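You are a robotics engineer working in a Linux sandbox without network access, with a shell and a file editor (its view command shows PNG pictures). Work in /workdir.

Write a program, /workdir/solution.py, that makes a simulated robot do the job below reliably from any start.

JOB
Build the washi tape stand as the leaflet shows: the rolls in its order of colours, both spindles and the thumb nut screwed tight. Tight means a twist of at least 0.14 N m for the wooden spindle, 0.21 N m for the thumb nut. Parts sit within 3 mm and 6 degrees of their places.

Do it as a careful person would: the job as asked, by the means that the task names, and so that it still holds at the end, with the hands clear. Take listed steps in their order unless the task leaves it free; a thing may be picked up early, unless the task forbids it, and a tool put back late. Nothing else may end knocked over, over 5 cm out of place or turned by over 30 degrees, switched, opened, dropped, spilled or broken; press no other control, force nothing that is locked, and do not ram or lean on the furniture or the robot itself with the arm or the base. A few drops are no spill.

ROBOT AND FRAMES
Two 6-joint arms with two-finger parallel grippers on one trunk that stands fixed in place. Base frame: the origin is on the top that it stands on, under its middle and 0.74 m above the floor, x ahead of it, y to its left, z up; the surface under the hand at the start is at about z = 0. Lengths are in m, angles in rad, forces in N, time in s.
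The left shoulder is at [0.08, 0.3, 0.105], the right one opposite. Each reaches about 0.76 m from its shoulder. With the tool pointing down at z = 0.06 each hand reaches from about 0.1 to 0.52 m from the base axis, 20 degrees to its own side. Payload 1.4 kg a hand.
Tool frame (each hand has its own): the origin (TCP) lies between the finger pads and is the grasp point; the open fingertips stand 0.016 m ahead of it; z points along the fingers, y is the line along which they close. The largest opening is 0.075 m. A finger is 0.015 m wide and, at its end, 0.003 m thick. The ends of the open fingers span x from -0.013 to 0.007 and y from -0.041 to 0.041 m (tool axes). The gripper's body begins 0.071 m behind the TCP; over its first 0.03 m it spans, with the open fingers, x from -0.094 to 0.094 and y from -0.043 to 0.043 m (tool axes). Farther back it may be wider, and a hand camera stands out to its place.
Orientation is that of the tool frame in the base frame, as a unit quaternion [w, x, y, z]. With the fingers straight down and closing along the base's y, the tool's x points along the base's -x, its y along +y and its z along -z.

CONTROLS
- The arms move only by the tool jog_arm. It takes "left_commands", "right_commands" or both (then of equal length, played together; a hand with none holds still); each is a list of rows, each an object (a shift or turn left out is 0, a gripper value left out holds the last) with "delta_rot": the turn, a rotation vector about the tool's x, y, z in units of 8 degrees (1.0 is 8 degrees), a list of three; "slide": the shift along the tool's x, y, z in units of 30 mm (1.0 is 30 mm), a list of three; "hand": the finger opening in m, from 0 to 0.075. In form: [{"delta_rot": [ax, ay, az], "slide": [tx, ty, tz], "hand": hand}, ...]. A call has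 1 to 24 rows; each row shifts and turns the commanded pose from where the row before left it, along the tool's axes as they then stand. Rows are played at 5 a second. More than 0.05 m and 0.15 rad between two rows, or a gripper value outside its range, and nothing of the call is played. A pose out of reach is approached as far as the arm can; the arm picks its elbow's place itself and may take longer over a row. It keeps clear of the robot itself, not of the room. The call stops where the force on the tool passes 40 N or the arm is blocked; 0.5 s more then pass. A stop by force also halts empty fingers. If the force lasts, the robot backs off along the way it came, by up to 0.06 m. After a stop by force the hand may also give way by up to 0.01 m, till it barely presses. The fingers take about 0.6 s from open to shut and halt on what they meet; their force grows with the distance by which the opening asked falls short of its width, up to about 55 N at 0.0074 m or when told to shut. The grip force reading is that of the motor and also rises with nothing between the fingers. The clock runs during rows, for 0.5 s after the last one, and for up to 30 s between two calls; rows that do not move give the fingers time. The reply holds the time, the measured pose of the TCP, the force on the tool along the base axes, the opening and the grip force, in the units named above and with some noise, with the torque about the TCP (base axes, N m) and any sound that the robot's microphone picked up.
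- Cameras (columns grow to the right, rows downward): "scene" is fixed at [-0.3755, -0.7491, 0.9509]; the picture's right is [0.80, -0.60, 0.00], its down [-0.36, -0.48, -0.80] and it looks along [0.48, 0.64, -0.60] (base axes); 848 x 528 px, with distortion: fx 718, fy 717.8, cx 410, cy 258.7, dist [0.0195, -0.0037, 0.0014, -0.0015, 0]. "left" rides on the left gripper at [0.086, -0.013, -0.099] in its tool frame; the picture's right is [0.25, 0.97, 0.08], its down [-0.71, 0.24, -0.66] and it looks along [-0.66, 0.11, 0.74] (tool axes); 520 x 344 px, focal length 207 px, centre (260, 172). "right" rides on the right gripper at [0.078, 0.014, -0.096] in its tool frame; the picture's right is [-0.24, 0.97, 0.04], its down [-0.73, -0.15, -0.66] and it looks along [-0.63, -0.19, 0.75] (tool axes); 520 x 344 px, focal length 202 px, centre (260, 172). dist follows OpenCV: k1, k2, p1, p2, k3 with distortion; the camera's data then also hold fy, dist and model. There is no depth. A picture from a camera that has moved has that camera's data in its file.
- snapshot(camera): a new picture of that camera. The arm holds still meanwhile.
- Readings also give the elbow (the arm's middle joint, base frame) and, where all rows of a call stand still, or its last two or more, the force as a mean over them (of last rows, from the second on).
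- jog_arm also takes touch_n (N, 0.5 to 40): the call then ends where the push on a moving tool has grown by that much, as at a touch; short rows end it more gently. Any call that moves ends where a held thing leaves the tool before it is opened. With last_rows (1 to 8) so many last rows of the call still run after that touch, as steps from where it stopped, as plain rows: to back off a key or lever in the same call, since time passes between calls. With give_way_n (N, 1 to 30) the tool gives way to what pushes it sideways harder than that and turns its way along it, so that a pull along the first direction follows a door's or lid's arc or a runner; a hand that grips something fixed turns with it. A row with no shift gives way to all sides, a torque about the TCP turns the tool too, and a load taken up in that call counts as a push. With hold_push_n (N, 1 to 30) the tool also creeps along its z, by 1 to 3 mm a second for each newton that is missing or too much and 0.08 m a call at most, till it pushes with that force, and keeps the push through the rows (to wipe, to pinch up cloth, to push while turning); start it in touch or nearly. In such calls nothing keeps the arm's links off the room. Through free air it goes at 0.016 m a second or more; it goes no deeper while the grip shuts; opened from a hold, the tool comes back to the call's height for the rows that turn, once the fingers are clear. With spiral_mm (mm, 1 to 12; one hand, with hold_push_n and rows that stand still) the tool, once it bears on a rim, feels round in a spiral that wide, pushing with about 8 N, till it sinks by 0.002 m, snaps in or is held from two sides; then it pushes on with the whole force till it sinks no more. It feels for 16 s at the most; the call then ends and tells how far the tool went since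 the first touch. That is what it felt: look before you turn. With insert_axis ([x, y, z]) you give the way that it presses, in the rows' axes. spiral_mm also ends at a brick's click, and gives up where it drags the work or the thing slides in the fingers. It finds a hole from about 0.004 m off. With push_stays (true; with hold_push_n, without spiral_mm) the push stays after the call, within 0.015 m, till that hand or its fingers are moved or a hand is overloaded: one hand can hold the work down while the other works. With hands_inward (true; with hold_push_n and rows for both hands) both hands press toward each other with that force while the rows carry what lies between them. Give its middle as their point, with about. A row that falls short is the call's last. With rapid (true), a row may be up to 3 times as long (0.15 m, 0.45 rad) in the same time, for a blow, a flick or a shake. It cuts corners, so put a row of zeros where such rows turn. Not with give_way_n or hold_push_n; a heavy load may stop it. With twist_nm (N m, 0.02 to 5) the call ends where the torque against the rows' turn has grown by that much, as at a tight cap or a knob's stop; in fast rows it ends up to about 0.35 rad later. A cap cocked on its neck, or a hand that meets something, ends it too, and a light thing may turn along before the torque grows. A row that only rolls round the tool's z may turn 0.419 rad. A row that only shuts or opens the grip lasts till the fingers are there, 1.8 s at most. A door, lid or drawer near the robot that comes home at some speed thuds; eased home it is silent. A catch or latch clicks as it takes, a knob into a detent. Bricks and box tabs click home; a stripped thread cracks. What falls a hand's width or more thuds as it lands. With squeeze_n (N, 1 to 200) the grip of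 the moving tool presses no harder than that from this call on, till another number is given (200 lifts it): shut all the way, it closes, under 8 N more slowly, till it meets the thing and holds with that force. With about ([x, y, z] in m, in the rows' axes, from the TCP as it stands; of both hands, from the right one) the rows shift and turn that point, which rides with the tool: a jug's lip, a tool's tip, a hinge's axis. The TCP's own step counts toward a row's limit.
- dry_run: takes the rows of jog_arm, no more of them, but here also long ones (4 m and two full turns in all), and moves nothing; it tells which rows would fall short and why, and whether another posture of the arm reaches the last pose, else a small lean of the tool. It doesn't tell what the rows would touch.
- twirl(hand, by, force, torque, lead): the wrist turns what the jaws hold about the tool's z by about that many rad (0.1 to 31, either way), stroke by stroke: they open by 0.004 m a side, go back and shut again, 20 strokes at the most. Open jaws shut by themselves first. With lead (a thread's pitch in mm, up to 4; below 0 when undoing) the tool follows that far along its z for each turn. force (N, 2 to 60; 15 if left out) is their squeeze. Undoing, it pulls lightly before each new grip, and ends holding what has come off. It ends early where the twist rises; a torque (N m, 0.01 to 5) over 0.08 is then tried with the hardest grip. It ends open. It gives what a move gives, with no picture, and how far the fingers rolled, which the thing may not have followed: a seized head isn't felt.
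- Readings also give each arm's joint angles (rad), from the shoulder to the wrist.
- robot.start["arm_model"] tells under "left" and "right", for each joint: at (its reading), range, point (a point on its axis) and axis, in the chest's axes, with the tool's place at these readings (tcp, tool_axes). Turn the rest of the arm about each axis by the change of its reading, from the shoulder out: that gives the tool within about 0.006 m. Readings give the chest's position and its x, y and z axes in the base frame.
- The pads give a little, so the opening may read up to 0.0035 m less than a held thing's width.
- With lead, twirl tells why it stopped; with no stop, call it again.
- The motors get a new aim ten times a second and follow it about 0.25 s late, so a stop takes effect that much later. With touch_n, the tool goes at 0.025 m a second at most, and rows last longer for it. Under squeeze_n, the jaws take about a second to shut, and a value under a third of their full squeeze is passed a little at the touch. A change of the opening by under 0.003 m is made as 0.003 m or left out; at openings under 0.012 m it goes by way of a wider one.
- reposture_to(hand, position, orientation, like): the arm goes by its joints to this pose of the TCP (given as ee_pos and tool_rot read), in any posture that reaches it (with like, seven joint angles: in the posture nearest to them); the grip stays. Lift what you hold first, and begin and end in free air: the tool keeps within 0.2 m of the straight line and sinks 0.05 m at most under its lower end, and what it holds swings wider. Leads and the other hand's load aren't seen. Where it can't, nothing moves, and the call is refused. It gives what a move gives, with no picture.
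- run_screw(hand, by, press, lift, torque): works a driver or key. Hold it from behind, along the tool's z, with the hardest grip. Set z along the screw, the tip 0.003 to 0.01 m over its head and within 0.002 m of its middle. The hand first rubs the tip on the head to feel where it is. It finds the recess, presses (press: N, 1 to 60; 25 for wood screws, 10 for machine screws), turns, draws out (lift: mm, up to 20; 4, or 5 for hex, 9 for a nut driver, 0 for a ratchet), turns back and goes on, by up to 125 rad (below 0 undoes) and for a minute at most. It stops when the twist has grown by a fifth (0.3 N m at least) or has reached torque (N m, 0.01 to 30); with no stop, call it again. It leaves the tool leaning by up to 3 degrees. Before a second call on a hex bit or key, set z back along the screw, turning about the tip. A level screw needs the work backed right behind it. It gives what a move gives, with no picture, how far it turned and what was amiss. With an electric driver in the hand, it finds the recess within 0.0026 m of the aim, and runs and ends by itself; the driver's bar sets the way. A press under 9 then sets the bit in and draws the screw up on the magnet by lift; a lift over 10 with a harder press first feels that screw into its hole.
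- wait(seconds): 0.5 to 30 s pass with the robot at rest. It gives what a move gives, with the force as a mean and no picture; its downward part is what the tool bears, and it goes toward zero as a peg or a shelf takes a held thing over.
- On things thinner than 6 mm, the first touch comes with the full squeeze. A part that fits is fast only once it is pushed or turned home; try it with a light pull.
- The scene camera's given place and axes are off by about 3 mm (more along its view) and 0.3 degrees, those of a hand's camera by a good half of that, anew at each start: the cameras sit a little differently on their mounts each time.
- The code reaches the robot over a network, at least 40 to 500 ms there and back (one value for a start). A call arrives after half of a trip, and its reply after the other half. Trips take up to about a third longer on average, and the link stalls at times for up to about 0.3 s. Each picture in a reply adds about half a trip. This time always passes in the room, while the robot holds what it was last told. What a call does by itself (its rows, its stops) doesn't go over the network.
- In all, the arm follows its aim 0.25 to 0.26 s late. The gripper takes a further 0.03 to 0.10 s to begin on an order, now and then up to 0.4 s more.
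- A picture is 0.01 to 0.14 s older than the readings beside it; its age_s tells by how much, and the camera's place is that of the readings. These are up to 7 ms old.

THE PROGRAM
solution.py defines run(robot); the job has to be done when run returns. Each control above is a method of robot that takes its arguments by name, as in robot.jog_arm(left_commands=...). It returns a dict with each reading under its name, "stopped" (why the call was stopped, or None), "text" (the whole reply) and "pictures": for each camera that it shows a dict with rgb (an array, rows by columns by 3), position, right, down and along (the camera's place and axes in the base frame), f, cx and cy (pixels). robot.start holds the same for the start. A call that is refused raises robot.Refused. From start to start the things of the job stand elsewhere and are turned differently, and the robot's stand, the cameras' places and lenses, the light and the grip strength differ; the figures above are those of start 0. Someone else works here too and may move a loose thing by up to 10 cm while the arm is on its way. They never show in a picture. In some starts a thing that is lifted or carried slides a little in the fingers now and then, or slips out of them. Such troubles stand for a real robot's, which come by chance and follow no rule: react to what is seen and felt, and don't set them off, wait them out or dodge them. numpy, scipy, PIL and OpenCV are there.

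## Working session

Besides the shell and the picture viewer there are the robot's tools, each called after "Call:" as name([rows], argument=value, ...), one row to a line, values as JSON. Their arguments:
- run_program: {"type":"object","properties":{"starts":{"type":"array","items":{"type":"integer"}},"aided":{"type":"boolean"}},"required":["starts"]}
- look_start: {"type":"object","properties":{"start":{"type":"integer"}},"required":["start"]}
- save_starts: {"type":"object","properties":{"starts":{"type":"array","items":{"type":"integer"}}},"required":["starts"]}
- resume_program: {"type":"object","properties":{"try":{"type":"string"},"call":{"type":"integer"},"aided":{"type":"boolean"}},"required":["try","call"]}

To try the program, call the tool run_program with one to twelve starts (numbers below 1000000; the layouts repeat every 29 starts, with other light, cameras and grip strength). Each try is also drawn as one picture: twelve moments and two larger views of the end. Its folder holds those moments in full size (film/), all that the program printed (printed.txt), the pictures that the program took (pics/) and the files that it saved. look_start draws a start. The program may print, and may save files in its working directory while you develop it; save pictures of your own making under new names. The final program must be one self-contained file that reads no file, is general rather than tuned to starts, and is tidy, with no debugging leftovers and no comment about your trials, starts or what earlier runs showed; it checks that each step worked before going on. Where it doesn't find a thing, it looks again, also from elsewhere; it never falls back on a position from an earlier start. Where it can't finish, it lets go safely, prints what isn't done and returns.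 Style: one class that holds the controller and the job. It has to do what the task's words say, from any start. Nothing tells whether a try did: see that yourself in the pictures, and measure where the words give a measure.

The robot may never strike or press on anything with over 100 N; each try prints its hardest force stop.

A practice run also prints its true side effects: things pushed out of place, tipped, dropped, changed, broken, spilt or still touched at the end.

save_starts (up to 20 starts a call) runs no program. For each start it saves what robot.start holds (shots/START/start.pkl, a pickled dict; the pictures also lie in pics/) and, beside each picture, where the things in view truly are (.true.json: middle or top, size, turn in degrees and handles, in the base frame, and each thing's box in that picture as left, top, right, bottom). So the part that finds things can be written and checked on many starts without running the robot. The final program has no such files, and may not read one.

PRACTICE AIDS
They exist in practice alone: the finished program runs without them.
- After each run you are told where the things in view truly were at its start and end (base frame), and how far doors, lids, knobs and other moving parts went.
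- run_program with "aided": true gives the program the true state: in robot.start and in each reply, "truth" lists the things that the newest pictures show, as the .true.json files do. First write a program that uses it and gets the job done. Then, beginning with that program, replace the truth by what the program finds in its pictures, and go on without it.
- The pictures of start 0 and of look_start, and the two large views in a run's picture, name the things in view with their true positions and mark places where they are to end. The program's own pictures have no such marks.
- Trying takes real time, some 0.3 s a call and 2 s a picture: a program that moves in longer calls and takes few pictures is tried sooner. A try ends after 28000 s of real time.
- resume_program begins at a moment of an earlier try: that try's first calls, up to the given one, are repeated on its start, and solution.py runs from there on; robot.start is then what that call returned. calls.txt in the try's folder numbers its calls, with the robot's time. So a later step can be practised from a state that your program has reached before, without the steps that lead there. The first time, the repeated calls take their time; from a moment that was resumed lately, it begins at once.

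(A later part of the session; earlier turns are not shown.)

```bash
cd /workdir && cat src/c_see.py src/d_find.py
```

```text
    # ---------------------------------------------------------------- seeing

    def _make_view(self, camera, picture):
        """A picture with its camera, in colours that make the table a neutral grey of brightness 1."""
        arm = self.arms.get(camera)
        p, R = self._forward(arm, arm.q)[:2] if arm else self._frame(None)
        axes = Rotation.from_matrix(np.c_[picture["right"], picture["down"], picture["along"]]).as_matrix()
        view = Record(arm=arm, mount_p=(picture["position"] - p) @ R, mount_R=R.T @ axes, dist=picture.get("dist"),
                      focal=np.array([picture["f"], picture.get("fy", picture["f"])]),
                      centre=np.array([picture["cx"], picture["cy"]]) - 0.5, figures={}, scores={},
                      posture=arm and (arm.q, arm.play), gap=arm and arm.gap, limbs=self._limbs(),
                      image=cv2.GaussianBlur(np.float32(picture["rgb"]) ** GAMMA, (0, 0), 0.6) ** (1 / GAMMA))
        self._place_camera(view)
        pixels = np.mgrid[0:view.image.shape[1]:6, 0:view.image.shape[0]:6].reshape(2, -1).T
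        spots = cast(view, pixels, 0)
        on_table = (np.abs(spots[:, :2] - [0.22, 0.05]) < [0.22, 0.33]).all(1)
        on_table[on_table] = ~self._behind_robot(view, spots[on_table])
        colours = view.image[pixels[:, 1], pixels[:, 0]]
        if camera in self.table_colour:
            balanced = colours / self.table_colour[camera]
            on_table &= np.abs(chroma(balanced)) < 0.25 * balanced.mean(1)
        if on_table.sum() > 400 or camera not in self.table_colour:
            colours = colours[on_table] if on_table.sum() > 50 else colours
            self.table_colour[camera] = np.median(colours[colours.sum(1) >= np.percentile(colours.sum(1), 40)], 0)
        view.image /= self.table_colour[camera]
        view.tints = chroma(view.image)
        view.glare = cv2.GaussianBlur(np.float32(picture["rgb"].max(2) > 244), (0, 0), 0.8)
        return view

    def _limbs(self):
        """Points along the trunk and the arms."""
        lines = [(0.05 * UP, np.array([-0.2, 0, 0.6]))]
        for arm in self.arms.values():
            p, _, points = self._forward(arm, arm.q)[:3]
            lines += zip(points, [*points[1:], p])
        return np.concatenate([np.linspace(a, b, int(length(b - a) / 0.03) + 1) for a, b in lines])

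    def _describe_camera(self, arm):
        """A hand's camera in its tool frame, with a mask of where in its picture the open fingers leave it clear."""
        camera = self._make_view(arm.name, self.robot.start["pictures"][arm.name])
        camera.p, camera.R, camera.gap = camera.mount_p, camera.mount_R, FULL_OPENING
        pixels = np.mgrid[0:camera.image.shape[1]:4, 0:camera.image.shape[0]:4].T
        rays = np.dstack([(pixels - camera.centre) / camera.focal, np.ones(pixels.shape[:2])]) @ camera.R.T
        clear = in_frame(camera, pixels) & ~self._behind_robot(camera, camera.p + rays.reshape(-1, 3)).reshape(rays.shape[:2])
        clear = cv2.resize(cv2.erode(np.float32(clear), np.ones((9, 9))), None, fx=4, fy=4)
        return Record(p=camera.p, R=camera.R, dist=None, focal=camera.focal, centre=camera.centre, clear=clear)

    def _snapshot(self, camera):
        return self._make_view(camera, self.robot.snapshot(camera=camera)["pictures"][camera])

    @staticmethod
    def _figure(view, colour):
        """The picture in three channels: its brightness, how much it has of a colour, and where glare hides that."""
        if colour not in view.figures:
            brightness = view.image ** GAMMA @ np.float32([0.23, 0.48, 0.09])
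            tint = (view.tints * np.exp(-1j * np.radians(HUES.get(colour, 0)))).real
            view.figures = {colour: np.float32(np.dstack([brightness, tint, view.glare]))}
        return view.figures[colour]

    @staticmethod
    def _behind_robot(view, points):
        if view.arm is None:
            return (length(np.cross(view.limbs - view.p, unit(points - view.p)[:, None])) < 0.05).any(1)
        rays = (points - view.p) @ view.R @ view.mount_R.T
        steps = np.arange(0.06, 0.2, 0.003)
        way = view.mount_p + unit(rays)[:, None] * steps[:, None]
        return (inside_gripper(way, view.gap, 0.002) & (steps < length(rays)[:, None])).any(1)

    def _hidden(self, view, points, bodies):
        """Which points are hidden by the robot or by some parts, each given as (shape, p, R, margin)."""
        hidden = ~in_frame(view, project(view, points)) | ((points - view.p) @ view.R[:, 2] < 0.03)
        hidden[~hidden] = self._behind_robot(view, points[~hidden])
        rays, distances = unit(view.p - points), length(view.p - points)
        steps = np.r_[0.0015:0.02:0.0015, 0.02:min(distances.max(), 0.26):0.004]
        for body, p, R, margin in bodies:
            middle = p + R @ body.middle - points
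            near = ~hidden & (length(middle) ** 2 - np.maximum(np.sum(middle * rays, 1), 0) ** 2 < (body.size + 0.002) ** 2)
            if near.any():
                way = points[near, None] + rays[near, None] * np.minimum(steps, distances[near, None])[..., None]
                gaps = distance_to(body.solids, (way - p) @ R)
                hidden[near] = (gaps < np.minimum(0.1 * steps - 0.0006, margin)).any(1)
        return hidden

    def _bodies(self, without=None):
        return [(part.shape, *self._frame(part), 0.001) for part in self._known_parts()
                if without is None or (part is not without and part.carrier is not without)]

    def _outline(self, view, part, p, R):
        """The edge samples that a view would show of a part at a pose, or None if they are too few to go by."""
        edges = part.shape.edges
        facing = np.einsum("nij,nj->ni", edges[:, 2:4], (view.p - p) @ R - edges[:, 0]) > 0
        silhouette = facing[:, 0] != facing[:, 1]
        shown = silhouette | (facing[:, 0] & edges[:, 4].any(1))
        edges, silhouette = edges[shown] @ R.T, silhouette[shown]
        points = edges[:, 0] + p
        pixels = project(view, points)
        stretch = project(view, points + edges[:, 1]) - pixels
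        outward = np.where(silhouette[:, None], edges[:, 2] + edges[:, 3], edges[:, 4])
        silhouette |= length(edges[:, 4]) > 1.5
        normals = unit(stretch[:, ::-1] * [1, -1])
        normals *= np.sign(np.sum(normals * (project(view, points + 1e-4 * outward) - pixels), 1))[:, None]
        weights = np.minimum(length(stretch) / 2.5, 1) * np.where(silhouette, 1, 0.6)
        riders = [(other.shape, p + R @ other.p, R @ other.R, 0.001)
                  for other in self.parts if other.carrier is part and other.p is not None]
        free = ~self._hidden(view, points, self._bodies(part) + riders + [(part.shape, p, R, -0.0004)])
        extent, share = weights[free].sum(), weights[free].sum() / (weights.sum() + 1e-9)
        if share < 0.25 or extent < 9:
            return None
        return Record(points=(points[free] - p) @ R, pixels=pixels[free], normals=normals[free], weights=weights[free],
                      silhouette=silhouette[free], extent=extent, share=share)

    @staticmethod
    def _contrast(part, outline, step):
        """How much a step in the figure, from inside to outside, looks like the edge expected at each sample."""
        light, tint = step[..., 0], np.maximum(step[..., 1], 0.3 * step[..., 2] - 0.003)
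        return np.where(outline.silhouette, np.minimum(np.hypot(light, tint), 5 * tint) if part.colour else -light,
                        np.abs(light) if part.colour == "brass" else light)

    def _best_shift(self, figure, part, outline, covariance):
        """The shift in the picture, within its covariance, that puts most of an outline on edges."""
        reach = int(min(3 * np.sqrt(np.linalg.eigvalsh(covariance)[1]), 50))
        if reach < 2:
            return np.zeros(2)
        shifts = np.mgrid[-reach:reach + 1, -reach:reach + 1].reshape(2, -1).T
        oddness = np.sum(shifts @ np.linalg.inv(covariance + np.eye(2)) * shifts, 1)
        shifts, oddness = shifts[oddness < 10], oddness[oddness < 10]
        pixels = outline.pixels + shifts[:, None]
        step = sample(figure, pixels - outline.normals) - sample(figure, pixels + outline.normals)
        merit = np.tanh(np.maximum(self._contrast(part, outline, step), 0) / 0.2) @ outline.weights / outline.extent
        return shifts[np.argmax(merit - 0.01 * oddness)]

    def _find_edges(self, figure, part, outline, reach):
        """For each sample of an outline, how far along its normal the clearest edge lies, and its contrast."""
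        offsets = np.arange(-reach - 1.25, reach + 1.3, 0.5)
        profile = sample(figure, outline.pixels + outline.normals * offsets[:, None, None])
        drops, offsets = self._contrast(part, outline, profile[:-3] - profile[3:]).T, offsets[:-3] + 0.75
        peaks = (drops[:, 1:-1] >= drops[:, :-2]) & (drops[:, 1:-1] > drops[:, 2:])
        merit = peaks * np.minimum(drops[:, 1:-1], 0.25) * np.exp(-0.7 * (offsets[1:-1] / reach) ** 2)
        best, rows = merit.argmax(1) + 1, np.arange(len(drops))
        before, top, after = drops[rows, best - 1], drops[rows, best], drops[rows, best + 1]
        between = np.clip(0.25 * (after - before) / np.maximum(2 * top - before - after, 1e-6), -0.25, 0.25)
        return offsets[best] + between, np.where(merit.max(1) > 0, top, 0)

    def _fit(self, view, part, p, R, doubt, hue_slack=0):
        """Fit a part's outline to a view, from a pose that is known with the covariance `doubt`.

        Gives None if too little of the part is in sight. Else it gives the fitted pose, the share of the outline that
        lies on edges of the part's colour (score), and the measurement in information form.
        """
        outline = self._outline(view, part, p, R)
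        if outline is None:
            return None
        figure = self._figure(view, part.colour)
        centre = pixel_motion(view, p + outline.points.mean(0, keepdims=True) @ R.T, p)[0]
        spread = centre @ doubt @ centre.T
        shift = self._best_shift(figure, part, outline, spread)
        change = doubt @ centre.T @ np.linalg.solve(spread + 0.1 * np.eye(2), shift)
        if length(shift) > 1.5:
            outline = self._outline(view, part, p + change[:3], spin(change[3:]) @ R)
            if outline is None:
                return None
        for reach in (3.0, 2.0, 1.5):
            points = p + change[:3] + outline.points @ (spin(change[3:]) @ R).T
            outline.pixels = project(view, points)
            offsets, drops = self._find_edges(figure, part, outline, reach)
            found = drops > max(0.04, 0.2 * np.median(drops))
            slopes = np.einsum("ni,nij->nj", outline.normals, pixel_motion(view, points, p + change[:3]))
            targets = offsets + slopes @ change
            # More unknowns take up what many edges may have in common: a small shift, a swelling, a change of size.
            size = np.sum((outline.pixels - outline.pixels.mean(0)) * outline.normals, 1)
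            slopes = np.c_[slopes, 0.15 * outline.normals, 0.25 * outline.silhouette, 0.25 * ~outline.silhouette,
                           (0.03 if part.colour else 0.005) * size]
            misfit = offsets
            for _ in range(3):
                weights = outline.weights * found / (1 + (misfit / (0.3 * reach)) ** 2) / 0.35 ** 2
                full, pulls = slopes.T * weights @ slopes, slopes.T @ (weights * targets)
                common = np.linalg.inv(full[6:, 6:] + np.eye(5))
                information = full[:6, :6] - full[:6, 6:] @ common @ full[6:, :6]
                pull = pulls[:6] - full[:6, 6:] @ common @ pulls[6:]
                change = doubt @ np.linalg.solve(np.eye(6) + information @ doubt, pull)
                shared = common @ (pulls[6:] - full[6:, :6] @ change)
                misfit = targets - slopes @ np.r_[change, np.clip(shared, -2.5, 2.5)]
        good = found & (np.abs(misfit) < 0.8)
        # Brass has no edge where it mirrors the black fingers or the base.
        dim = ~good & (sample(figure, outline.pixels[None])[0, :, 0] < 0.1)
        excused = 0.6 * outline.weights @ dim if part.colour == "brass" and part.carrier else 0
        score = outline.weights @ good / (outline.extent - excused)
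        inside = (outline.pixels - 1.5 * outline.normals)[good & outline.silhouette]
        if not len(inside) or not self._has_colour(view, part, inside, hue_slack):
            score = 0.0
        return Record(p=p + change[:3], R=spin(change[3:]) @ R, score=score, share=outline.share,
                      extent=outline.extent, information=information, pull=pull,
                      dbg=(outline, good), #D
                      )

    @staticmethod
    def _has_colour(view, part, pixels, slack):
        colours = sample(view.image, pixels[None])[sample(view.glare, pixels[None]) < 0.2]
        if len(colours) < 0.1 * len(pixels):
            return part.colour in ("brass", "wood")
        tints = chroma(colours)
        saturation = np.median(np.abs(tints) / (colours.max(1) + 0.05))
        if part.colour is None:
            return saturation < 0.2
        rivals = [hue_error(tints.mean(), colour) for layer in ROLL_LAYERS for colour in layer if part.kind == "roll"]
        tolerance = min(rivals + [14 if part.colour == "wood" else 25]) + slack
        return hue_error(tints.mean(), part.colour) <= tolerance and saturation > 0.1

    def _track(self, view, part, search=True):
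        """Look for a part where it should be, and learn from it. The view keeps how well it matched."""
        p, R = self._frame(part)
        motion = self._relative_motion(view, part, p)
        fit = self._fit(view, part, p, R, motion @ self.covariance @ motion.T, hue_slack=9)
        if fit is None:
            return
        view.scores[part.name] = fit.score
        if search and fit.score < MATCH and fit.share > 0.5 and self._catch_up(view, part):
            self._track(view, part, search=False)
        elif fit.score >= MATCH:
            part.misses = 0
            self._learn(motion, fit.information, fit.pull)
            self._place_camera(view)
        elif fit.score < MISMATCH and fit.share > 0.8 and unit(view.p - p)[2] > 0.35:
            part.misses += 1

    def _catch_up(self, view, part):
        """Tell whether a view shows that a part on the table has been pushed or turned a little, and follow it."""
        if part.carrier:
            return False
        doubt = self._resting_doubt(part.kind, part.R, 0.006, 0.06)
        turns = np.linspace(-0.3, 0.3, 7) if doubt[5, 5] > doubt[4, 4] else [0.0]
        fits = [self._fit(view, part, part.p, about("z", turn) @ part.R, doubt) for turn in turns]
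        fits = [fit for fit in fits if fit and fit.score > 0.8 and fit.share > 0.5 and fit.extent > 35]
        if fits:
            fit = max(fits, key=lambda each: each.score)
            self.say('caught up', part.name, (fit.p - part.p) * 1e3, rotation_vector(fit.R @ part.R.T)[2] * 57.3, view.scores[part.name], fit.score) #D
            part.p, part.R = fit.p, fit.R
            self.covariance[part.slot, part.slot] += doubt
        return bool(fits)

    @staticmethod
    def _in_sight(view, p):
        return in_frame(view, project(view, p), -40) and length(p - view.p) / view.focal[0] < 0.003

    def _study(self, view, last=()):
        """Track the known parts in a view: the nearest ones first, and those whose place is in question last."""
        in_sight = []
        for part in self._known_parts():
            p = self._frame(part)[0]
            if self._in_sight(view, p) and (length(view.p - p) < 0.3 or unit(view.p - p)[2] > 0.2):
                in_sight.append((any(part is other for other in last), length(p - view.p), len(in_sight), part))
        for *_, part in sorted(in_sight):
            self._track(view, part)
        return view


    # ---------------------------------------------------------------- finding parts

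    def _patches(self, view, part):
        """The patches on the table that have a part's colour and about its size, as their middle pixel and heading."""
        brightness, tint = view.image @ np.full(3, 1 / 3, np.float32), self._figure(view, part.colour)[..., 1]
        if part.colour:
            saturation = tint / (brightness + 0.2) * (tint > 0.93 * np.abs(view.tints))
            masks = [saturation > 0.12, saturation > 0.25]
        else:
            masks = [brightness < level for level in (0.35, 0.5, 0.62, 0.75)]
        unknown = np.ones(brightness.shape, np.uint8)
        for body, p, R, _ in self._bodies() if part.colour else []:
            if self._in_sight(view, p) and length(p - view.p) > 0.12:
                cv2.fillConvexPoly(unknown, cv2.convexHull(np.int32(project(view, p + body.edges[:, 0] @ R.T) + 0.5)), 0)
        if part.colour:
            masks.append(masks[0] & cv2.erode(unknown, np.ones((3, 3))))
        for mask in masks:
            mask = cv2.morphologyEx(np.uint8(mask), cv2.MORPH_CLOSE if part.colour else cv2.MORPH_OPEN, np.ones((3, 3)))
            for contour in cv2.findContours(mask, cv2.RETR_LIST, cv2.CHAIN_APPROX_NONE)[0]:
                if len(contour) > 24 and cv2.contourArea(contour, True) < -50:
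                    (x, y), sides, angle = cv2.minAreaRect(np.float32(cast(view, contour[:, 0], 0.01)[:, :2]))
                    size = max(sides) / (2 * part.shape.size)
                    if 0.5 < size < 2.2 and (TABLE[0, 0, :2] < (x, y)).all() and (TABLE[-1, -1, :2] > (x, y)).all():
                        yield np.array(cv2.minAreaRect(contour)[0]), np.radians(angle + 90 * (sides[1] > sides[0]))

    @staticmethod
    def _ways_to_rest(part, direction):
        """How a part may rest with its length in a direction: its orientation and the height of its middle."""
        ways = [(about("z", direction), part.shape.middle[2])]
        if part.kind in ("spindle", "tube"):
            ways += [(about("z", direction) @ about("y", way * np.pi / 2), GRIPS[part.kind].width / 2) for way in (1, -1)]
        return ways

    def _is_over_plate(self, point):
        return self.base.p is not None and (np.abs((point - self.base.p) @ self.base.R)[:2] < PLATE_HALF).all()

    def _is_taken(self, point, part):
        """Whether another part or a leaflet is known to be at a point."""
        for other in self._known_parts():
            p, R = self._frame(other)
            local = (point - p) @ R
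            if other is not part and min(distance_to(other.shape.solids, local), length(local - other.shape.middle) - 0.01) < 0.006:
                return True
        return self.bare.any() and point[0] > np.interp(point[1], TABLE[0, :, 1], self.wall) + 0.005

    def _evidence(self, part, p, R, views):
        """How strongly some views speak for a part resting at a pose; negative where they speak against it."""
        doubt = self._resting_doubt(part.kind, R, 0.002, 0.04)
        fits = [self._fit(view, part, p, R, doubt) for view in views if self._in_sight(view, p)]
        return sum(max(fit.score - 0.55, -0.4) * fit.share * min(fit.extent / 50, 1) for fit in fits if fit)

    def _find(self, part, views, needed):
        """Search views for a part that rests on the table or the base. Tells whether there was the evidence needed."""
        part.p, part.carrier, part.misses = None, None, 0
        candidates = []
        for view in views:
            for pixel, direction in self._patches(view, part):
                for R, height in self._ways_to_rest(part, direction):
                    middle = cast(view, pixel, height + PLATE_TOP)
                    if not self._is_over_plate(middle):
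                        middle = cast(view, pixel, height)
                    p = middle - R @ part.shape.middle
                    repeats = sum(length(fit.p - p) < 0.012 for _, fit, _ in candidates)
                    if repeats < 4 and not self._is_taken(middle + (0.007 - height) * UP, part):
                        fit = self._fit(view, part, p, R, self._resting_doubt(part.kind, R, 0.004, 0.12))
                        if fit and fit.score > 0.65 and fit.share > 0.6:
                            candidates.append((self._evidence(part, fit.p, fit.R, views), fit, view))
        evidence, fit, view = max(candidates, key=lambda candidate: candidate[0], default=(0, None, None))
        self.debug = candidates #D
        if len(views) > 1: self.say('find', part.name, len(views), evidence, fit and fit.p * 1e3, fit and fit.R[:, 2]) #D
        if evidence < needed:
            return False
        self._rest(part, fit.p, fit.R, 0.05, 0.3)
        with self._recalled(view):
            self._learn(self._relative_motion(view, part, part.p), fit.information, np.zeros(6))
        self.covariance[part.slot, part.slot] += self._resting_doubt(part.kind, part.R, 0.001, 0.02)
        return True

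    @contextmanager
    def _recalled(self, view):
        """For a while, take an arm to be as it was when its camera took a view."""
        arm = view.arm or self.left
        present = arm.q, arm.play
        arm.q, arm.play = view.posture or present
        yield
        arm.q, arm.play = present

    def _read_label(self, views):
        """Turn the base's frame so that its label faces -y. Tells whether the views show on which side that is."""
        p, R = self._frame(self.base)
        along = np.linspace(-0.07, 0.07, 57)
        on_label, off_label = np.abs(along) < LABEL_HALF - 0.003, np.abs(along) > LABEL_HALF + 0.005
        vote = 0.0
        for view in views:
            side = np.sign((view.p - p) @ R[:, 1])
            points = p + np.c_[along, 0 * along + side * (PLATE_HALF[1] + 0.0005), 0 * along + 0.0105] @ R.T
            shown = ~self._hidden(view, points, self._bodies(self.base))
            if min(shown[on_label].sum(), shown[off_label].sum()) > 8:
                brightness = sample(view.image, project(view, points)[None])[0].mean(1)
                contrast = np.median(brightness[shown & on_label]) - np.median(brightness[shown & off_label])
                ray = view.p - points.mean(0)
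                height = 0.012 * view.focal[0] * abs(ray @ R[:, 1]) / (ray @ ray)
                vote += side * np.clip(height - 2.5, 0, 3) * np.clip(contrast / 0.07 - 1, -1, 2)
        if vote > 0:
            self.base.R = R @ about("z", np.pi)
        self.say('label', vote, np.degrees(heading(self.base.R[:, 0]))) #D
        return abs(vote) > 4

    def _map_table(self, views):
        """Find where the table is bare but for the kit, and from that where the leaflets stand."""
        seen, plain = np.zeros((2, *TABLE.shape[:2]))
        for view in views:
            pixels = project(view, TABLE)
            weight = (unit(view.p - TABLE)[..., 2] > 0.45) * in_frame(view, pixels) * view.focal[0] / length(TABLE - view.p)
            if view.arm:
                weight *= sample(self.cameras[view.arm.name].clear, pixels)
            else:
                weight *= [~self._behind_robot(view, row) for row in TABLE]
            smooth = cv2.GaussianBlur(view.image, (0, 0), 0.8)
            brightness = smooth.mean(2)
            rough = cv2.morphologyEx(brightness, cv2.MORPH_GRADIENT, np.ones((5, 5))) > 0.11 * brightness
            odd = rough | (np.abs(chroma(smooth)) > 0.09 * brightness) | (brightness < 0.5)
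            seen += weight
            plain += weight * sample(np.float32(~odd), pixels)
        bare = (plain > 0.5 * seen) | (self._room(TABLE) < 0.014)
        bare = cv2.morphologyEx(np.uint8(bare), cv2.MORPH_OPEN, cv2.getStructuringElement(cv2.MORPH_ELLIPSE, (7, 7)))
        regions = cv2.connectedComponents(bare)[1]
        self.bare = regions == np.bincount(regions[(self._room(TABLE) < 0.01) & (bare > 0)], minlength=1).argmax()
        far = TABLE[:, 0, 0] > NEAREST_WALL
        open_ahead = cv2.morphologyEx(np.uint8(self.bare), cv2.MORPH_CLOSE, np.ones((9, 9)))[far]
        y = TABLE[0, :, 1]
        on_table = cv2.erode(np.uint8(self.bare.sum(0) > 20), np.ones(19)).ravel() > 0
        self.wall = np.interp(y, y[on_table], NEAREST_WALL + CELL * np.cumprod(open_ahead, 0).sum(0)[on_table])

    def _room(self, points, without=None):
        """How far points on the table are from the nearest part."""
        return np.min([distance_to(body.solids, (points + 0.007 * UP - p) @ R) for body, p, R, _ in self._bodies(without)], 0)
```

```bash
cd /workdir && sed -n 270,330p src/a_head.py; sed -n 1,50p src/b_ctrl.py
```

```text
        thickness, flare = min(0.003 + 0.37 * (FINGERTIP - z), 0.026), 0.005 + 1.22 * (FINGERTIP - z)
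        across = gap / 2 + np.linspace(0, thickness, 2 + (thickness > 0.012))
        balls += [(x, y, z, 0.04 * (FINGERTIP - z)) for x in np.linspace(-flare, 0.006, int(flare / 0.009) + 2)
                  for y in np.r_[across, -across]]
    return np.array(balls)


def project(view, points):
    """The pixels (column, row) at which a view shows points."""
    local = (points - view.p) @ view.R
    flat = local[..., :2] / np.maximum(local[..., 2:], 1e-3)
    if view.dist is not None:
        k1, k2, p1, p2, k3 = view.dist
        x, y = flat[..., 0], flat[..., 1]
        r2 = np.minimum(x * x + y * y, 2.0)
        gain = 1 + r2 * (k1 + r2 * (k2 + r2 * k3))
        flat = np.stack([x * gain + 2 * p1 * x * y + p2 * (r2 + 2 * x * x),
                         y * gain + p1 * (r2 + 2 * y * y) + 2 * p2 * x * y], -1)
    return flat * view.focal + view.centre


def cast(view, pixels, height):
    """Where the rays through pixels meet a level plane."""
    flat = (pixels - view.centre) / view.focal
    for _ in range(1 if view.dist is None else 3):
        rays = np.concatenate([flat, np.ones_like(flat[..., :1])], -1) @ view.R.T
        flat = flat + (pixels - project(view, view.p + rays)) / view.focal
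    return view.p + rays * (height - view.p[2]) / np.minimum(rays[..., 2:], -0.02)


def pixel_motion(view, points, origin):
    """How the pixels of points move as their body shifts, and turns about `origin` (n x 2 x 6)."""
    local = (points - view.p) @ view.R
    depth = np.maximum(local[:, 2], 1e-3)[:, None, None]
    shift = (view.R.T[:2] - local[:, :2, None] / depth * view.R.T[2]) * view.focal[:, None] / depth
    return np.concatenate([shift, np.cross((points - origin)[:, None], shift)], -1)


def in_frame(view, pixels, margin=3):
    return ((pixels > margin) & (pixels < np.array(view.image.shape[1::-1]) - 1 - margin)).all(-1)


def sample(image, pixels):
    """An image's values at a two-dimensional array of pixels."""
    return cv2.remap(image, np.clip(pixels, -9, 9999).astype(np.float32), None, cv2.INTER_LINEAR,
                     borderMode=cv2.BORDER_REPLICATE)


def chroma(colours):
    """Colours as complex numbers whose angle is the hue; grey is zero."""
    return colours @ np.exp(2j * np.pi / 3 * np.arange(3)).astype(np.complex64)


def hue_error(tints, colour):
    """How many degrees the hues of some chroma values lie from a named colour."""
    return np.abs(np.degrees(np.angle(tints * np.exp(-1j * np.radians(HUES[colour])))))


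class StandBuilder:
    """The robot's controller, its picture of the table, and the job."""

    def __init__(self, robot):
        self.robot = robot
        self.arms = {name: self._make_arm(name, k) for k, name in enumerate(("left", "right"))}
        self.left, self.right = self.arms.values()
        self.busy = self.left
        self.scene_slot = slice(2 * len(ARM_SPREAD), 2 * len(ARM_SPREAD) + 6)
        self.parts = []
        self.base = self._make_part("base", "base", None, None)
        studs, tube_top = (-STUD_OFFSET, STUD_OFFSET), PLATE_TOP + TUBE_LENGTH
        self.rolls = [self._make_part(f"{colour} roll", "roll", colour,
                                      seat(x, PLATE_TOP + k * ROLL_HEIGHT, PLATE_TOP + SPINDLE_LENGTH, 0.001, 0.075))
                      for k, layer in enumerate(ROLL_LAYERS) for colour, x in zip(layer, studs)]
        bar = self._make_part("keeper bar", "bar", "wood", seat(0, tube_top, ROD_TOP, 0.0005, 0.086))
        spindles = [self._make_part(f"{side} spindle", "spindle", "wood",
                                    seat(x, PLATE_TOP, STUD_TOP, 0.0004, twist=SPINDLE_TWIST))
                    for side, x in zip(("left", "right"), studs)]
        tube = self._make_part("brass tube", "tube", "brass", seat(0, PLATE_TOP, ROD_TOP, 0.0005, 0.087))
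        nut = self._make_part("thumb nut", "nut", "brass",
                              seat(0, tube_top + BAR_HEIGHT, ROD_TOP, 0.0004, twist=NUT_TWIST))
        self.to_do = [*spindles, tube, *self.rolls, bar, nut]
        self.setbacks = 0
        self.false_alarms = set()
        self.errors = np.zeros(self.scene_slot.stop)
        self.covariance = np.zeros((self.parts[-1].slot.stop,) * 2)
        self._doubt_calibration()
        self.table_colour = {}
        self.feet = [solid(0, high, radius, half, arm.origin[:2])
                     for arm in self.arms.values() for high, radius, half in FOOT]
        self.floor = ABOVE_ALL
        self.wall = np.full(TABLE.shape[1], NEAREST_WALL)
        self.bare = np.zeros(TABLE.shape[:2], bool)
        self.random = np.random.default_rng(0)
        self._read(robot.start)
        self.cameras = {name: self._describe_camera(arm) for name, arm in self.arms.items()}

    def _make_arm(self, name, index):
        """An arm's geometry, taken from the robot's model, and its changing state."""
        model = self.robot.start["arm_model"][name]
        joints = [0, 1, 3, 4, 5, 6]
        chest = np.array(self.robot.start["chest position"])
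        q, points = np.array(model["at"])[joints], np.array(model["point"])[joints] + chest
        side = 1 if name == "left" else -1
        links = np.diff(points, axis=0) @ about("z", -side * q[0])
        pitch = q[1] + q[2] + q[3]
        arm = Record(name=name, side=side, limits=np.array(model["range"])[joints],
                     origin=np.array([*points[0, :2], points[1, 2]]), shoulder=links[0, 0], upper=length(links[1]),
                     fore=length(links[2]), crook=q[1] + q[2] - np.arctan2(links[2, 0], links[2, 2]),
```

```bash
cd /workdir && cat src/e_move.py src/f_survey.py
```

```text
    # ---------------------------------------------------------------- moving

    def _clearance(self, arm, q, gap, spare=(), load=None):
        """For rows of joint angles, how far the hand and its load keep from the table, from the known things, from the
        robot's body, and from what may lie where the table is not known to be bare."""
        balls = gripper_hull(gap, arm.side)
        if load:
            points = load.shape.edges[::len(load.shape.edges) // 60 | 1, 0] @ load.R.T + load.p
            balls = np.r_[balls, np.c_[points, np.zeros(len(points))]]
        p, R, joints, axes = self._true_arm(arm, q)
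        wrist_motor = joints[:, 4] + 0.07 * arm.side * axes[:, 4]
        forearm = np.concatenate([np.linspace(joints[:, 2], joints[:, 3], 7, axis=1),
                                  *np.linspace(joints[:, 3:5].swapaxes(0, 1), wrist_motor, 4, axis=2)], 1)
        points = np.concatenate([p[:, None] + balls[:, :3] @ R.transpose(0, 2, 1), forearm], 1)
        radii = np.r_[balls[:, 3], np.full(forearm.shape[1], 0.04)]
        wall = np.interp(points[..., 1], TABLE[0, :, 1], self.wall)
        nearest = (wall - points[..., 0]) * np.cos(0.47) + points[..., 2] * np.sin(0.47)
        near, body = points[..., 0] < 0.2, np.full(nearest.shape, np.inf)
        if near.any():
            # The robot guards the arms' feet by where it reads the hand to be.
            read, (p, R) = points.copy(), self._forward(arm, q)[:2]
            read[:, :len(balls)] = p[:, None] + balls[:, :3] @ R.transpose(0, 2, 1)
            parked = solid(0.1, 0.4, 0.07, at=arm.origin[:2] * [1, -1])
            body[near] = np.minimum(distance_to([*TRUNK, parked], points[near]), distance_to(self.feet, read[near]))
        for part in self._known_parts():
            if part is not load and not any(part is other for other in spare):
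                origin, axes = self._frame(part)
                near = length(points - origin - axes @ part.shape.middle) < part.shape.size + radii + 0.025
                nearest[near] = np.minimum(nearest[near], distance_to(part.shape.solids, (points[near] - origin) @ axes))
        height = points[..., 2] - radii
        return np.array([height - self.floor, np.minimum(nearest - radii, 0.025), body - radii,
                         np.where(self._is_bare(points), np.inf, height - CLUTTER_HEIGHT)]).min(2)

    def _is_bare(self, points):
        cells = np.clip(np.round((points - TABLE[0, 0])[..., :2] / CELL).astype(int), 0, np.array(self.bare.shape) - 1)
        return self.bare[cells[..., 0], cells[..., 1]]

    def _raised(self, arm, q, rise):
        """A posture above another, with the tool leaning outward where the wrist can bend no farther."""
        p, R = self._forward(arm, q)[:2]
        radial = (p - arm.origin) * [1, 1, 0]
        inward = unit(radial) * np.interp(length(radial), [0.12, 0.25, 0.5], [-0.8, 0, 1])
        return np.clip(self._inverse(arm, p + rise * (UP - inward), R), *(arm.limits + [0.03, -0.03]).T) if rise else q

    @staticmethod
    def _way(path):
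        """Postures at short steps along a path of postures."""
        return np.concatenate([np.linspace(a, b, int(np.abs(b - a) @ [16, 16, 12, 8, 8, 4]) + 2)[1:]
                               for a, b in zip(path, path[1:])])

    def _route(self, arm, goal, gap):
        """The lowest path to a posture that keeps clear of things. If no height is enough, it is bent round them."""
        ends = np.array([arm.q, goal])
        places = self._forward(arm, ends)[0]
        tight = np.minimum(self._clearance(arm, ends, gap, load=arm.held), np.c_[[0, 0, 0.01, 0]])[:, None] - 0.001

        def lack(path):
            way = self._way(path)
            wanted = np.minimum((tight + 0.2 * length(self._forward(arm, way)[0][:, None] - places)).min(2), 0.02)
            lacking = np.maximum(wanted - self._clearance(arm, way, gap, load=arm.held), 0).max(0)
            return lacking.max() + lacking.mean()

        best, least = None, np.inf
        for up, down in sorted(product((0, 0.03, 0.07, 0.12, 0.18), repeat=2), key=sum):
            path = np.array([arm.q, self._raised(arm, arm.q, up), self._raised(arm, goal, down), goal])
            if least > 0.002 and (lacking := lack(path)) < least - 0.002:
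                best, least = path, lacking
        if least > 0.004:
            best = np.insert(best, 2, best[1:3].mean(0), 0)
            self.say('bending route', least * 1e3) #D
        for _ in range(150):
            bend = self.random.normal(size=(len(best), 6)) * self.random.choice([0, 0.05, 0.3], (len(best), 1))
            path = np.r_[[arm.q], np.clip(best + bend, *(arm.limits + [0.03, -0.03]).T)[1:-1], [goal]]
            if least > 0.004 and (lacking := lack(path)) < least - 0.0003:
                best, least = path, lacking
        if least > 0.004: self.say('tight route', least * 1e3) #D
        return [q for q, last in zip(best[1:-1], best) if (q != last).any() and (q != goal).any()] + [goal]

    def _travel(self, arm, goal, opening=None):
        opening = None if arm.held else opening
        gap = arm.gap if opening is None else max(opening, arm.gap)
        if self._leeway(arm, goal) < -0.15:
            raise RuntimeError("a pose is out of reach")
        self._follow(arm, self._route(arm, goal, gap), opening)

    def _admits(self, arm, p, R, gap):
        """Whether the robot lets its tool come to a pose that may be near its own body."""
        q = self._joints_for(arm, p + np.outer([0.015, 0], UP), R)
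        if self._clearance(arm, q, gap)[2].min() > BODY_DOUBT:
            return True
        self._make_way_for(arm)
        way = self._way([arm.q, *self._route(arm, q[0], gap)])
        rows = self._rows(arm, [arm.q, *way[np.linspace(0, len(way) - 1, 23).astype(int)], q[1]], gap)
        return "last pose" not in self.robot.dry_run(**{f"{arm.name}_commands": rows})["text"]

    def _glide(self, arm, p, R, **options):
        """Take the tool to a pose along a straight line."""
        start, axes = self._tool(arm)
        turn = rotation_vector(R @ axes.T)
        shares = np.linspace(0, 1, int(length(p - start) / 0.015) + 2)[1:, None]
        self._trace(arm, start + shares * (p - start), spin(shares * turn) @ axes, **options)

    def _trace(self, arm, p, R, **options):
        """Take the tool through some poses."""
        path = self._joints_for(arm, p, R)
        if self._leeway(arm, path).min() < -0.25:
            raise RuntimeError("a pose is out of reach")
        self._follow(arm, np.clip(path, *arm.limits.T), **options)

    def _headroom(self, arm, p, R, height):
        """How much of a height the tool can go straight up from a pose, within reach and off the robot's body."""
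        heights = np.linspace(0, height, 9)
        q = self._joints_for(arm, p + np.outer(heights, UP), R)
        body = self._clearance(arm, q, arm.gap)[2]
        free = (self._leeway(arm, q) > -0.15) & (body > min(body[0] - 0.003, 0.008)) | (heights < 0.016)
        return heights[np.cumprod(free).sum() - 1]

    def _rise(self, arm, height):
        p, R = self._tool(arm)
        self._glide(arm, p + self._headroom(arm, p, R, height) * UP, R)

    def _withdraw(self, arm):
        """Take a hand straight up from among the things."""
        self._rise(arm, max(ABOVE_ALL + 0.005 - self._tool(arm)[0][2], 0.01))

    def _nudge(self, arm, point, shift, tolerance=(0.0003, 0.0008, 0.0003), **options):
        """Shift a point that rides with the tool a little, sideways, up and outward each by one joint alone.

        Every move has some scatter, but a joint that need not move stays put by its friction. Tells whether any had to.
        """
        points, axes = self._true_arm(arm, arm.q)[2:]
        joints = [0, 1, 3]
        effects = np.cross(axes, point - points)[joints]
        turns = np.linalg.solve(effects.T, shift)
        q = arm.q.copy()
        q[joints] += turns * (np.abs(turns) * length(effects) > tolerance)
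        if (q == arm.q).all():
            return False
        self._follow(arm, [q], **options)
        return True

    def _settle(self, arm, p, tolerance):
        """Nudge the tool to a place that it has nearly reached."""
        for _ in range(4):
            tool = self._tool(arm)[0]
            if tolerance[0] > 0.001 and length(p - tool) > 0.003: self.say('settle', _, (p - tool) * 1e3) #D
            if not self._nudge(arm, tool, p - tool, tolerance):
                break

    def _grip(self, arm, opening, **options):
        self._jog(arm, [{"hand": float(opening)}], **options)

    # ---------------------------------------------------------------- grasping

    @staticmethod
    def _holds(part, shifts=(0.0,)):
        """A part's poses in the tool frame when it is pinched at each tilt, and at some shifts along its length."""
        R = (about("y", np.tile(TILTS, len(shifts))) @ TOOL_DOWN).transpose(0, 2, 1)
        along = R[..., 0] if part.kind == "bar" else R[..., 2]
        return PINCH - GRIPS[part.kind].height * R[..., 2] - np.repeat(shifts, len(TILTS))[:, None] * along, R

    def _reaches(self, arm, part, holds, p, R, rises):
        """How an arm can have a part at a pose, and at some heights above it.

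        For each hold (None: the present one) and each turn about the part's own axis it gives the tool's pose and a
        cost, which is infinite where the arm cannot reach or would run into something. After setbacks, chance has a
        say in it.
        """
        holds = holds or (part.p[None], part.R[None])
        turns = about("z", np.arange(0, 6.28, np.pi if part.kind == "bar" else TURN_STEP))
        tool_R = R @ turns @ holds[1].transpose(0, 2, 1)[:, None]
        tool_p = p - (tool_R @ holds[0][:, None, :, None])[..., 0]
        q = self._joints_for(arm, tool_p + np.array(rises)[:, None, None, None] * UP, tool_R)
        leeway = np.minimum(self._leeway(arm, q), q[..., 2] - arm.crook - LEAST_BEND).min(0)
        cost = np.full(leeway.shape, np.inf)
        ok = (leeway > 0.03) & (tool_R[..., 2, 2] < -0.3) & (np.abs(tool_R[..., 2, 1]) < 0.14)
        if ok.any():
            floor, room, body, clutter = self._clearance(arm, q[0][ok], part.opening, spare=[part])
            cost[ok] = (np.where((floor > -0.001) & (room > 0.001) & (body > -BODY_DOUBT), 0, np.inf)
                        + 0.004 / (np.abs(room) + 0.001) + np.maximum(2 - body / BODY_DOUBT, 0) ** 3 / 2
                        + 0.02 / leeway[ok] + 4 * (1 + tool_R[ok][:, 2, 2]) + 0.1 * np.abs(q[0][ok][:, 5])
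                        - 20 * np.minimum(clutter, 0) + 0.5 * self.setbacks * self.random.random(len(room)))
        return Record(p=tool_p, R=tool_R, cost=cost)

    def _tool_for(self, arm, p, R, like):
        """The tool pose that puts the held part at a pose, turned about the part's axis to be nearest to `like`."""
        part = arm.held
        x = R.T @ like @ part.R[:, 0]
        turn = np.round(heading(x) / np.pi) * np.pi if part.kind == "bar" else heading(x)
        tool_R = R @ about("z", turn) @ part.R.T
        return p - tool_R @ part.p, tool_R

    @staticmethod
    def _feels(arm, part):
        """Whether the jaws are as far apart as a part is wide."""
        return -0.006 < arm.gap - GRIPS[part.kind].width < 0.002

    def _seize(self, arm, part, squeeze=None):
        self._grip(arm, 0, squeeze_n=squeeze or GRIPS[part.kind].squeeze)
        if not self._feels(arm, part):
            self.say('gap', arm.gap) #D
            raise RuntimeError(f"the jaws missed the {part.name}")

    def _centre_in_jaws(self, part):
        """Tell the filter that the jaws have a part squarely between them."""
        lever = GRIPS[part.kind].height * part.R[:, 2]
        lines = [part.R[:, 2], part.R[:, 0]][:2 if part.kind == "bar" else 1]
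        across = np.eye(3)[1]
        slopes = np.array([np.r_[across, np.cross(lever, across)]] + [np.r_[0, 0, 0, np.cross(line, across)] for line in lines])
        errors = np.array([part.p + lever] + lines)[:, 1]
        weights = np.array([0.0003, 0.006, 0.006][:len(errors)]) ** -2
        self._learn(slopes @ np.eye(len(self.covariance))[part.slot], np.diag(weights), -weights * errors)

    def _let_go(self, arm):
        part, arm.held = arm.held, None
        self._hand_over(part, None)
        self._grip(arm, part.opening)

    # ---------------------------------------------------------------- looking round

    def _park(self, arm):
        """Fold an arm away to its own side."""
        turn = about("z", arm.side * 1.1)
        goal = self._inverse(arm, arm.origin + turn @ [0.2, 0, 0.13], turn @ about("y", -0.4) @ TOOL_DOWN)
        if np.abs(goal - arm.q).max() > 0.1:
            self._travel(arm, goal, FULL_OPENING)

    def _vantages(self, arm, points, count, facing):
        """Some postures high above the things from which, taken together, the hand's camera sees points well."""
        azimuth, reach, height, tilt, lean, roll = self.random.uniform(
            [-1.5, 0.17, 0.16, 0, -0.3, -2], [1.5, 0.45, 0.27, 0.7, 0.3, 2], (2500, 6)).T
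        turn = about("z", azimuth)
        q = self._joints_for(arm, arm.origin * [1, 1, 0] + reach[:, None] * turn[..., 0] + height[:, None] * UP,
                             turn @ about("y", -tilt) @ about("x", lean) @ about("z", roll) @ TOOL_DOWN)
        q = q[self._leeway(arm, q) > 0.05]
        q = q[self._clearance(arm, q, FULL_OPENING, load=arm.held).min(0) > 0.024]
        camera = self.cameras[arm.name]
        p, R = self._true_arm(arm, q)[:2]
        local = (points - p[:, None]) @ R
        rays = (local - camera.p) @ R.transpose(0, 2, 1)
        merit = sample(camera.clear, project(camera, local)) * np.clip(-2 * np.sum(unit(rays) * facing, -1) - 0.6, 0, 1)
        merit *= (0.3 / length(rays)) ** 2
        chosen = []
        for _ in range(count):
            chosen.append(np.argmin(np.exp(-1.5 * (merit + merit[chosen].sum(0))).sum(1)
                                    + sum(1e3 * (np.abs(q - q[k]).max(1) < 0.4) for k in chosen)))
        return sorted(q[chosen], key=lambda angles: (angles[5] > 0, angles[0] * np.sign(angles[5])))

    def _make_way_for(self, arm):
        self._park(self.right if arm is self.left else self.left)
        self.busy = arm

    def _look_at(self, arm, points, count, facing=UP):
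        """Look at some points from a number of places, and give the views one by one."""
        self._make_way_for(arm)
        for q in self._vantages(arm, points, count, facing):
            self._travel(arm, q, FULL_OPENING)
            yield self._study(self._snapshot(arm.name))

    def _look_everywhere(self):
        area = TABLE[12:-28:10, 15:-10:10].reshape(-1, 3)
        area = area[distance_to(TRUNK + self.feet, area + 0.01 * UP) > 0.01]
        for arm in self.arms.values():
            self._park(arm)
        yield self._study(self._snapshot("scene"))
        yield from self._look_at(self.right, area[area[:, 1] < 0.15], 4)
        yield from self._look_at(self.left, area[area[:, 1] > -0.15], 8)

    def _survey(self):
        """Find all parts, the table's free places and the front of the base. The rolls serve to calibrate the arms."""
        if self.bare.any(): return #D
        views = []
        for needed in (0.55, 0.45, 0.3):
            for view in self._look_everywhere():
                views.append(view)
                for roll in self.rolls:
                    if roll.p is None or roll.misses > 1:
                        self._find(roll, [view], 0.2)
            for view in views:
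                with self._recalled(view):
                    self._place_camera(view)
            for part in self.parts:
                if part.p is None or self._evidence(part, part.p, part.R, views) < needed:
                    self._find(part, views, needed)
            missing = [part.name for part in self.parts if part.p is None]
            if not missing:
                break
        else:
            raise RuntimeError("not found: " + ", ".join(missing))
        self._map_table(views)
        self.floor = 0.0
        self.covariance *= 2
        # From here on the left arm's foot fixes the table frame, so that the map stays true.
        foot = [OFFSET.start, STAND.start, STAND.start + 1, STAND.stop - 1]
        self._learn(np.eye(len(self.covariance))[foot], 1e7 * np.eye(len(foot)), np.zeros(len(foot)))
        self._find_front(views)

    def _find_front(self, views):
        for _ in range(5):
            if self._read_label(views):
                return
            sides = np.outer([1, -1], self.base.R[:, 1])
            views = views + list(self._look_at(self.busy, self.base.p + PLATE_HALF[1] * sides, 2, sides))
        raise RuntimeError("the label on the base cannot be seen")

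    def _find_on_seat(self, part, views):
        """Whether some views show a part on its seat."""
        if part is self.base or self.base.p is None:
            return False
        heights = part.seat.z + THREAD_LENGTH * np.array([0, 0.5, 1] if part.seat.twist else [0])
        evidence = [self._evidence(part, *self._over(part, height), views) for height in heights]
        if max(evidence) > 0.4:
            self._seat(part, heights[np.argmax(evidence)])
        return max(evidence) > 0.4

    def _find_again(self, part):
        """Look for a part that is not where it was: first round its last place, then all over the table."""
        searches = [(self._look_everywhere(), 0.55), (self._look_everywhere(), 0.35)]
        last, mounted = None if part.p is None else self._frame(part)[0], part.carrier is self.base
        if last is not None:
            around = last * [1, 1, 0] + np.mgrid[-2:3, -2:3, 0:1].reshape(3, -1).T * 0.045
            searches.insert(0, (self._look_at(self.busy, around, 4), 0.5))
        part.p, self.floor, views = None, ABOVE_ALL, []
        try:
            for search, needed in searches:
                views += search
                if self._find_on_seat(part, views) or self._find(part, views, needed):
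                    break
        finally:
            part.misses, self.floor = 0, 0.0
        if part.p is None:
            if not mounted:
                raise RuntimeError(f"the {part.name} cannot be found")
            self._seat(part, part.seat.z)
        if last is not None and length(self._frame(part)[0] - last) < 0.004:
            self.false_alarms.add(part.name)
        if part is self.base:
            self._find_front(views)

    def _find_missing(self, needed):
        """Look for the loose parts, and for the one that is needed now, if they have been missed."""
        for part in self.parts:
            if (part.carrier is None or part is needed) and (part.p is None or part.misses > 1):
                self._find_again(part)

    def _is_gone(self, part, scores, needed=MISMATCH):
        """Whether a look has missed a part, unless that has proved wrong before in this step."""
        return scores.get(part.name, 1) < needed and part.name not in self.false_alarms

    def _look(self, arm, *last):
        """Take a picture with a hand's camera as it stands, allowing for things having been nudged."""
        for part in self._known_parts():
            if part.carrier is None:
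                self._add_doubt(part, [0.0002, 0.0002, 0, 0, 0, 0.002 * (part.kind in ("base", "bar"))])
        view = self._study(self._snapshot(arm.name), last)
        self.said(view, arm) #D
        return view.scores
```

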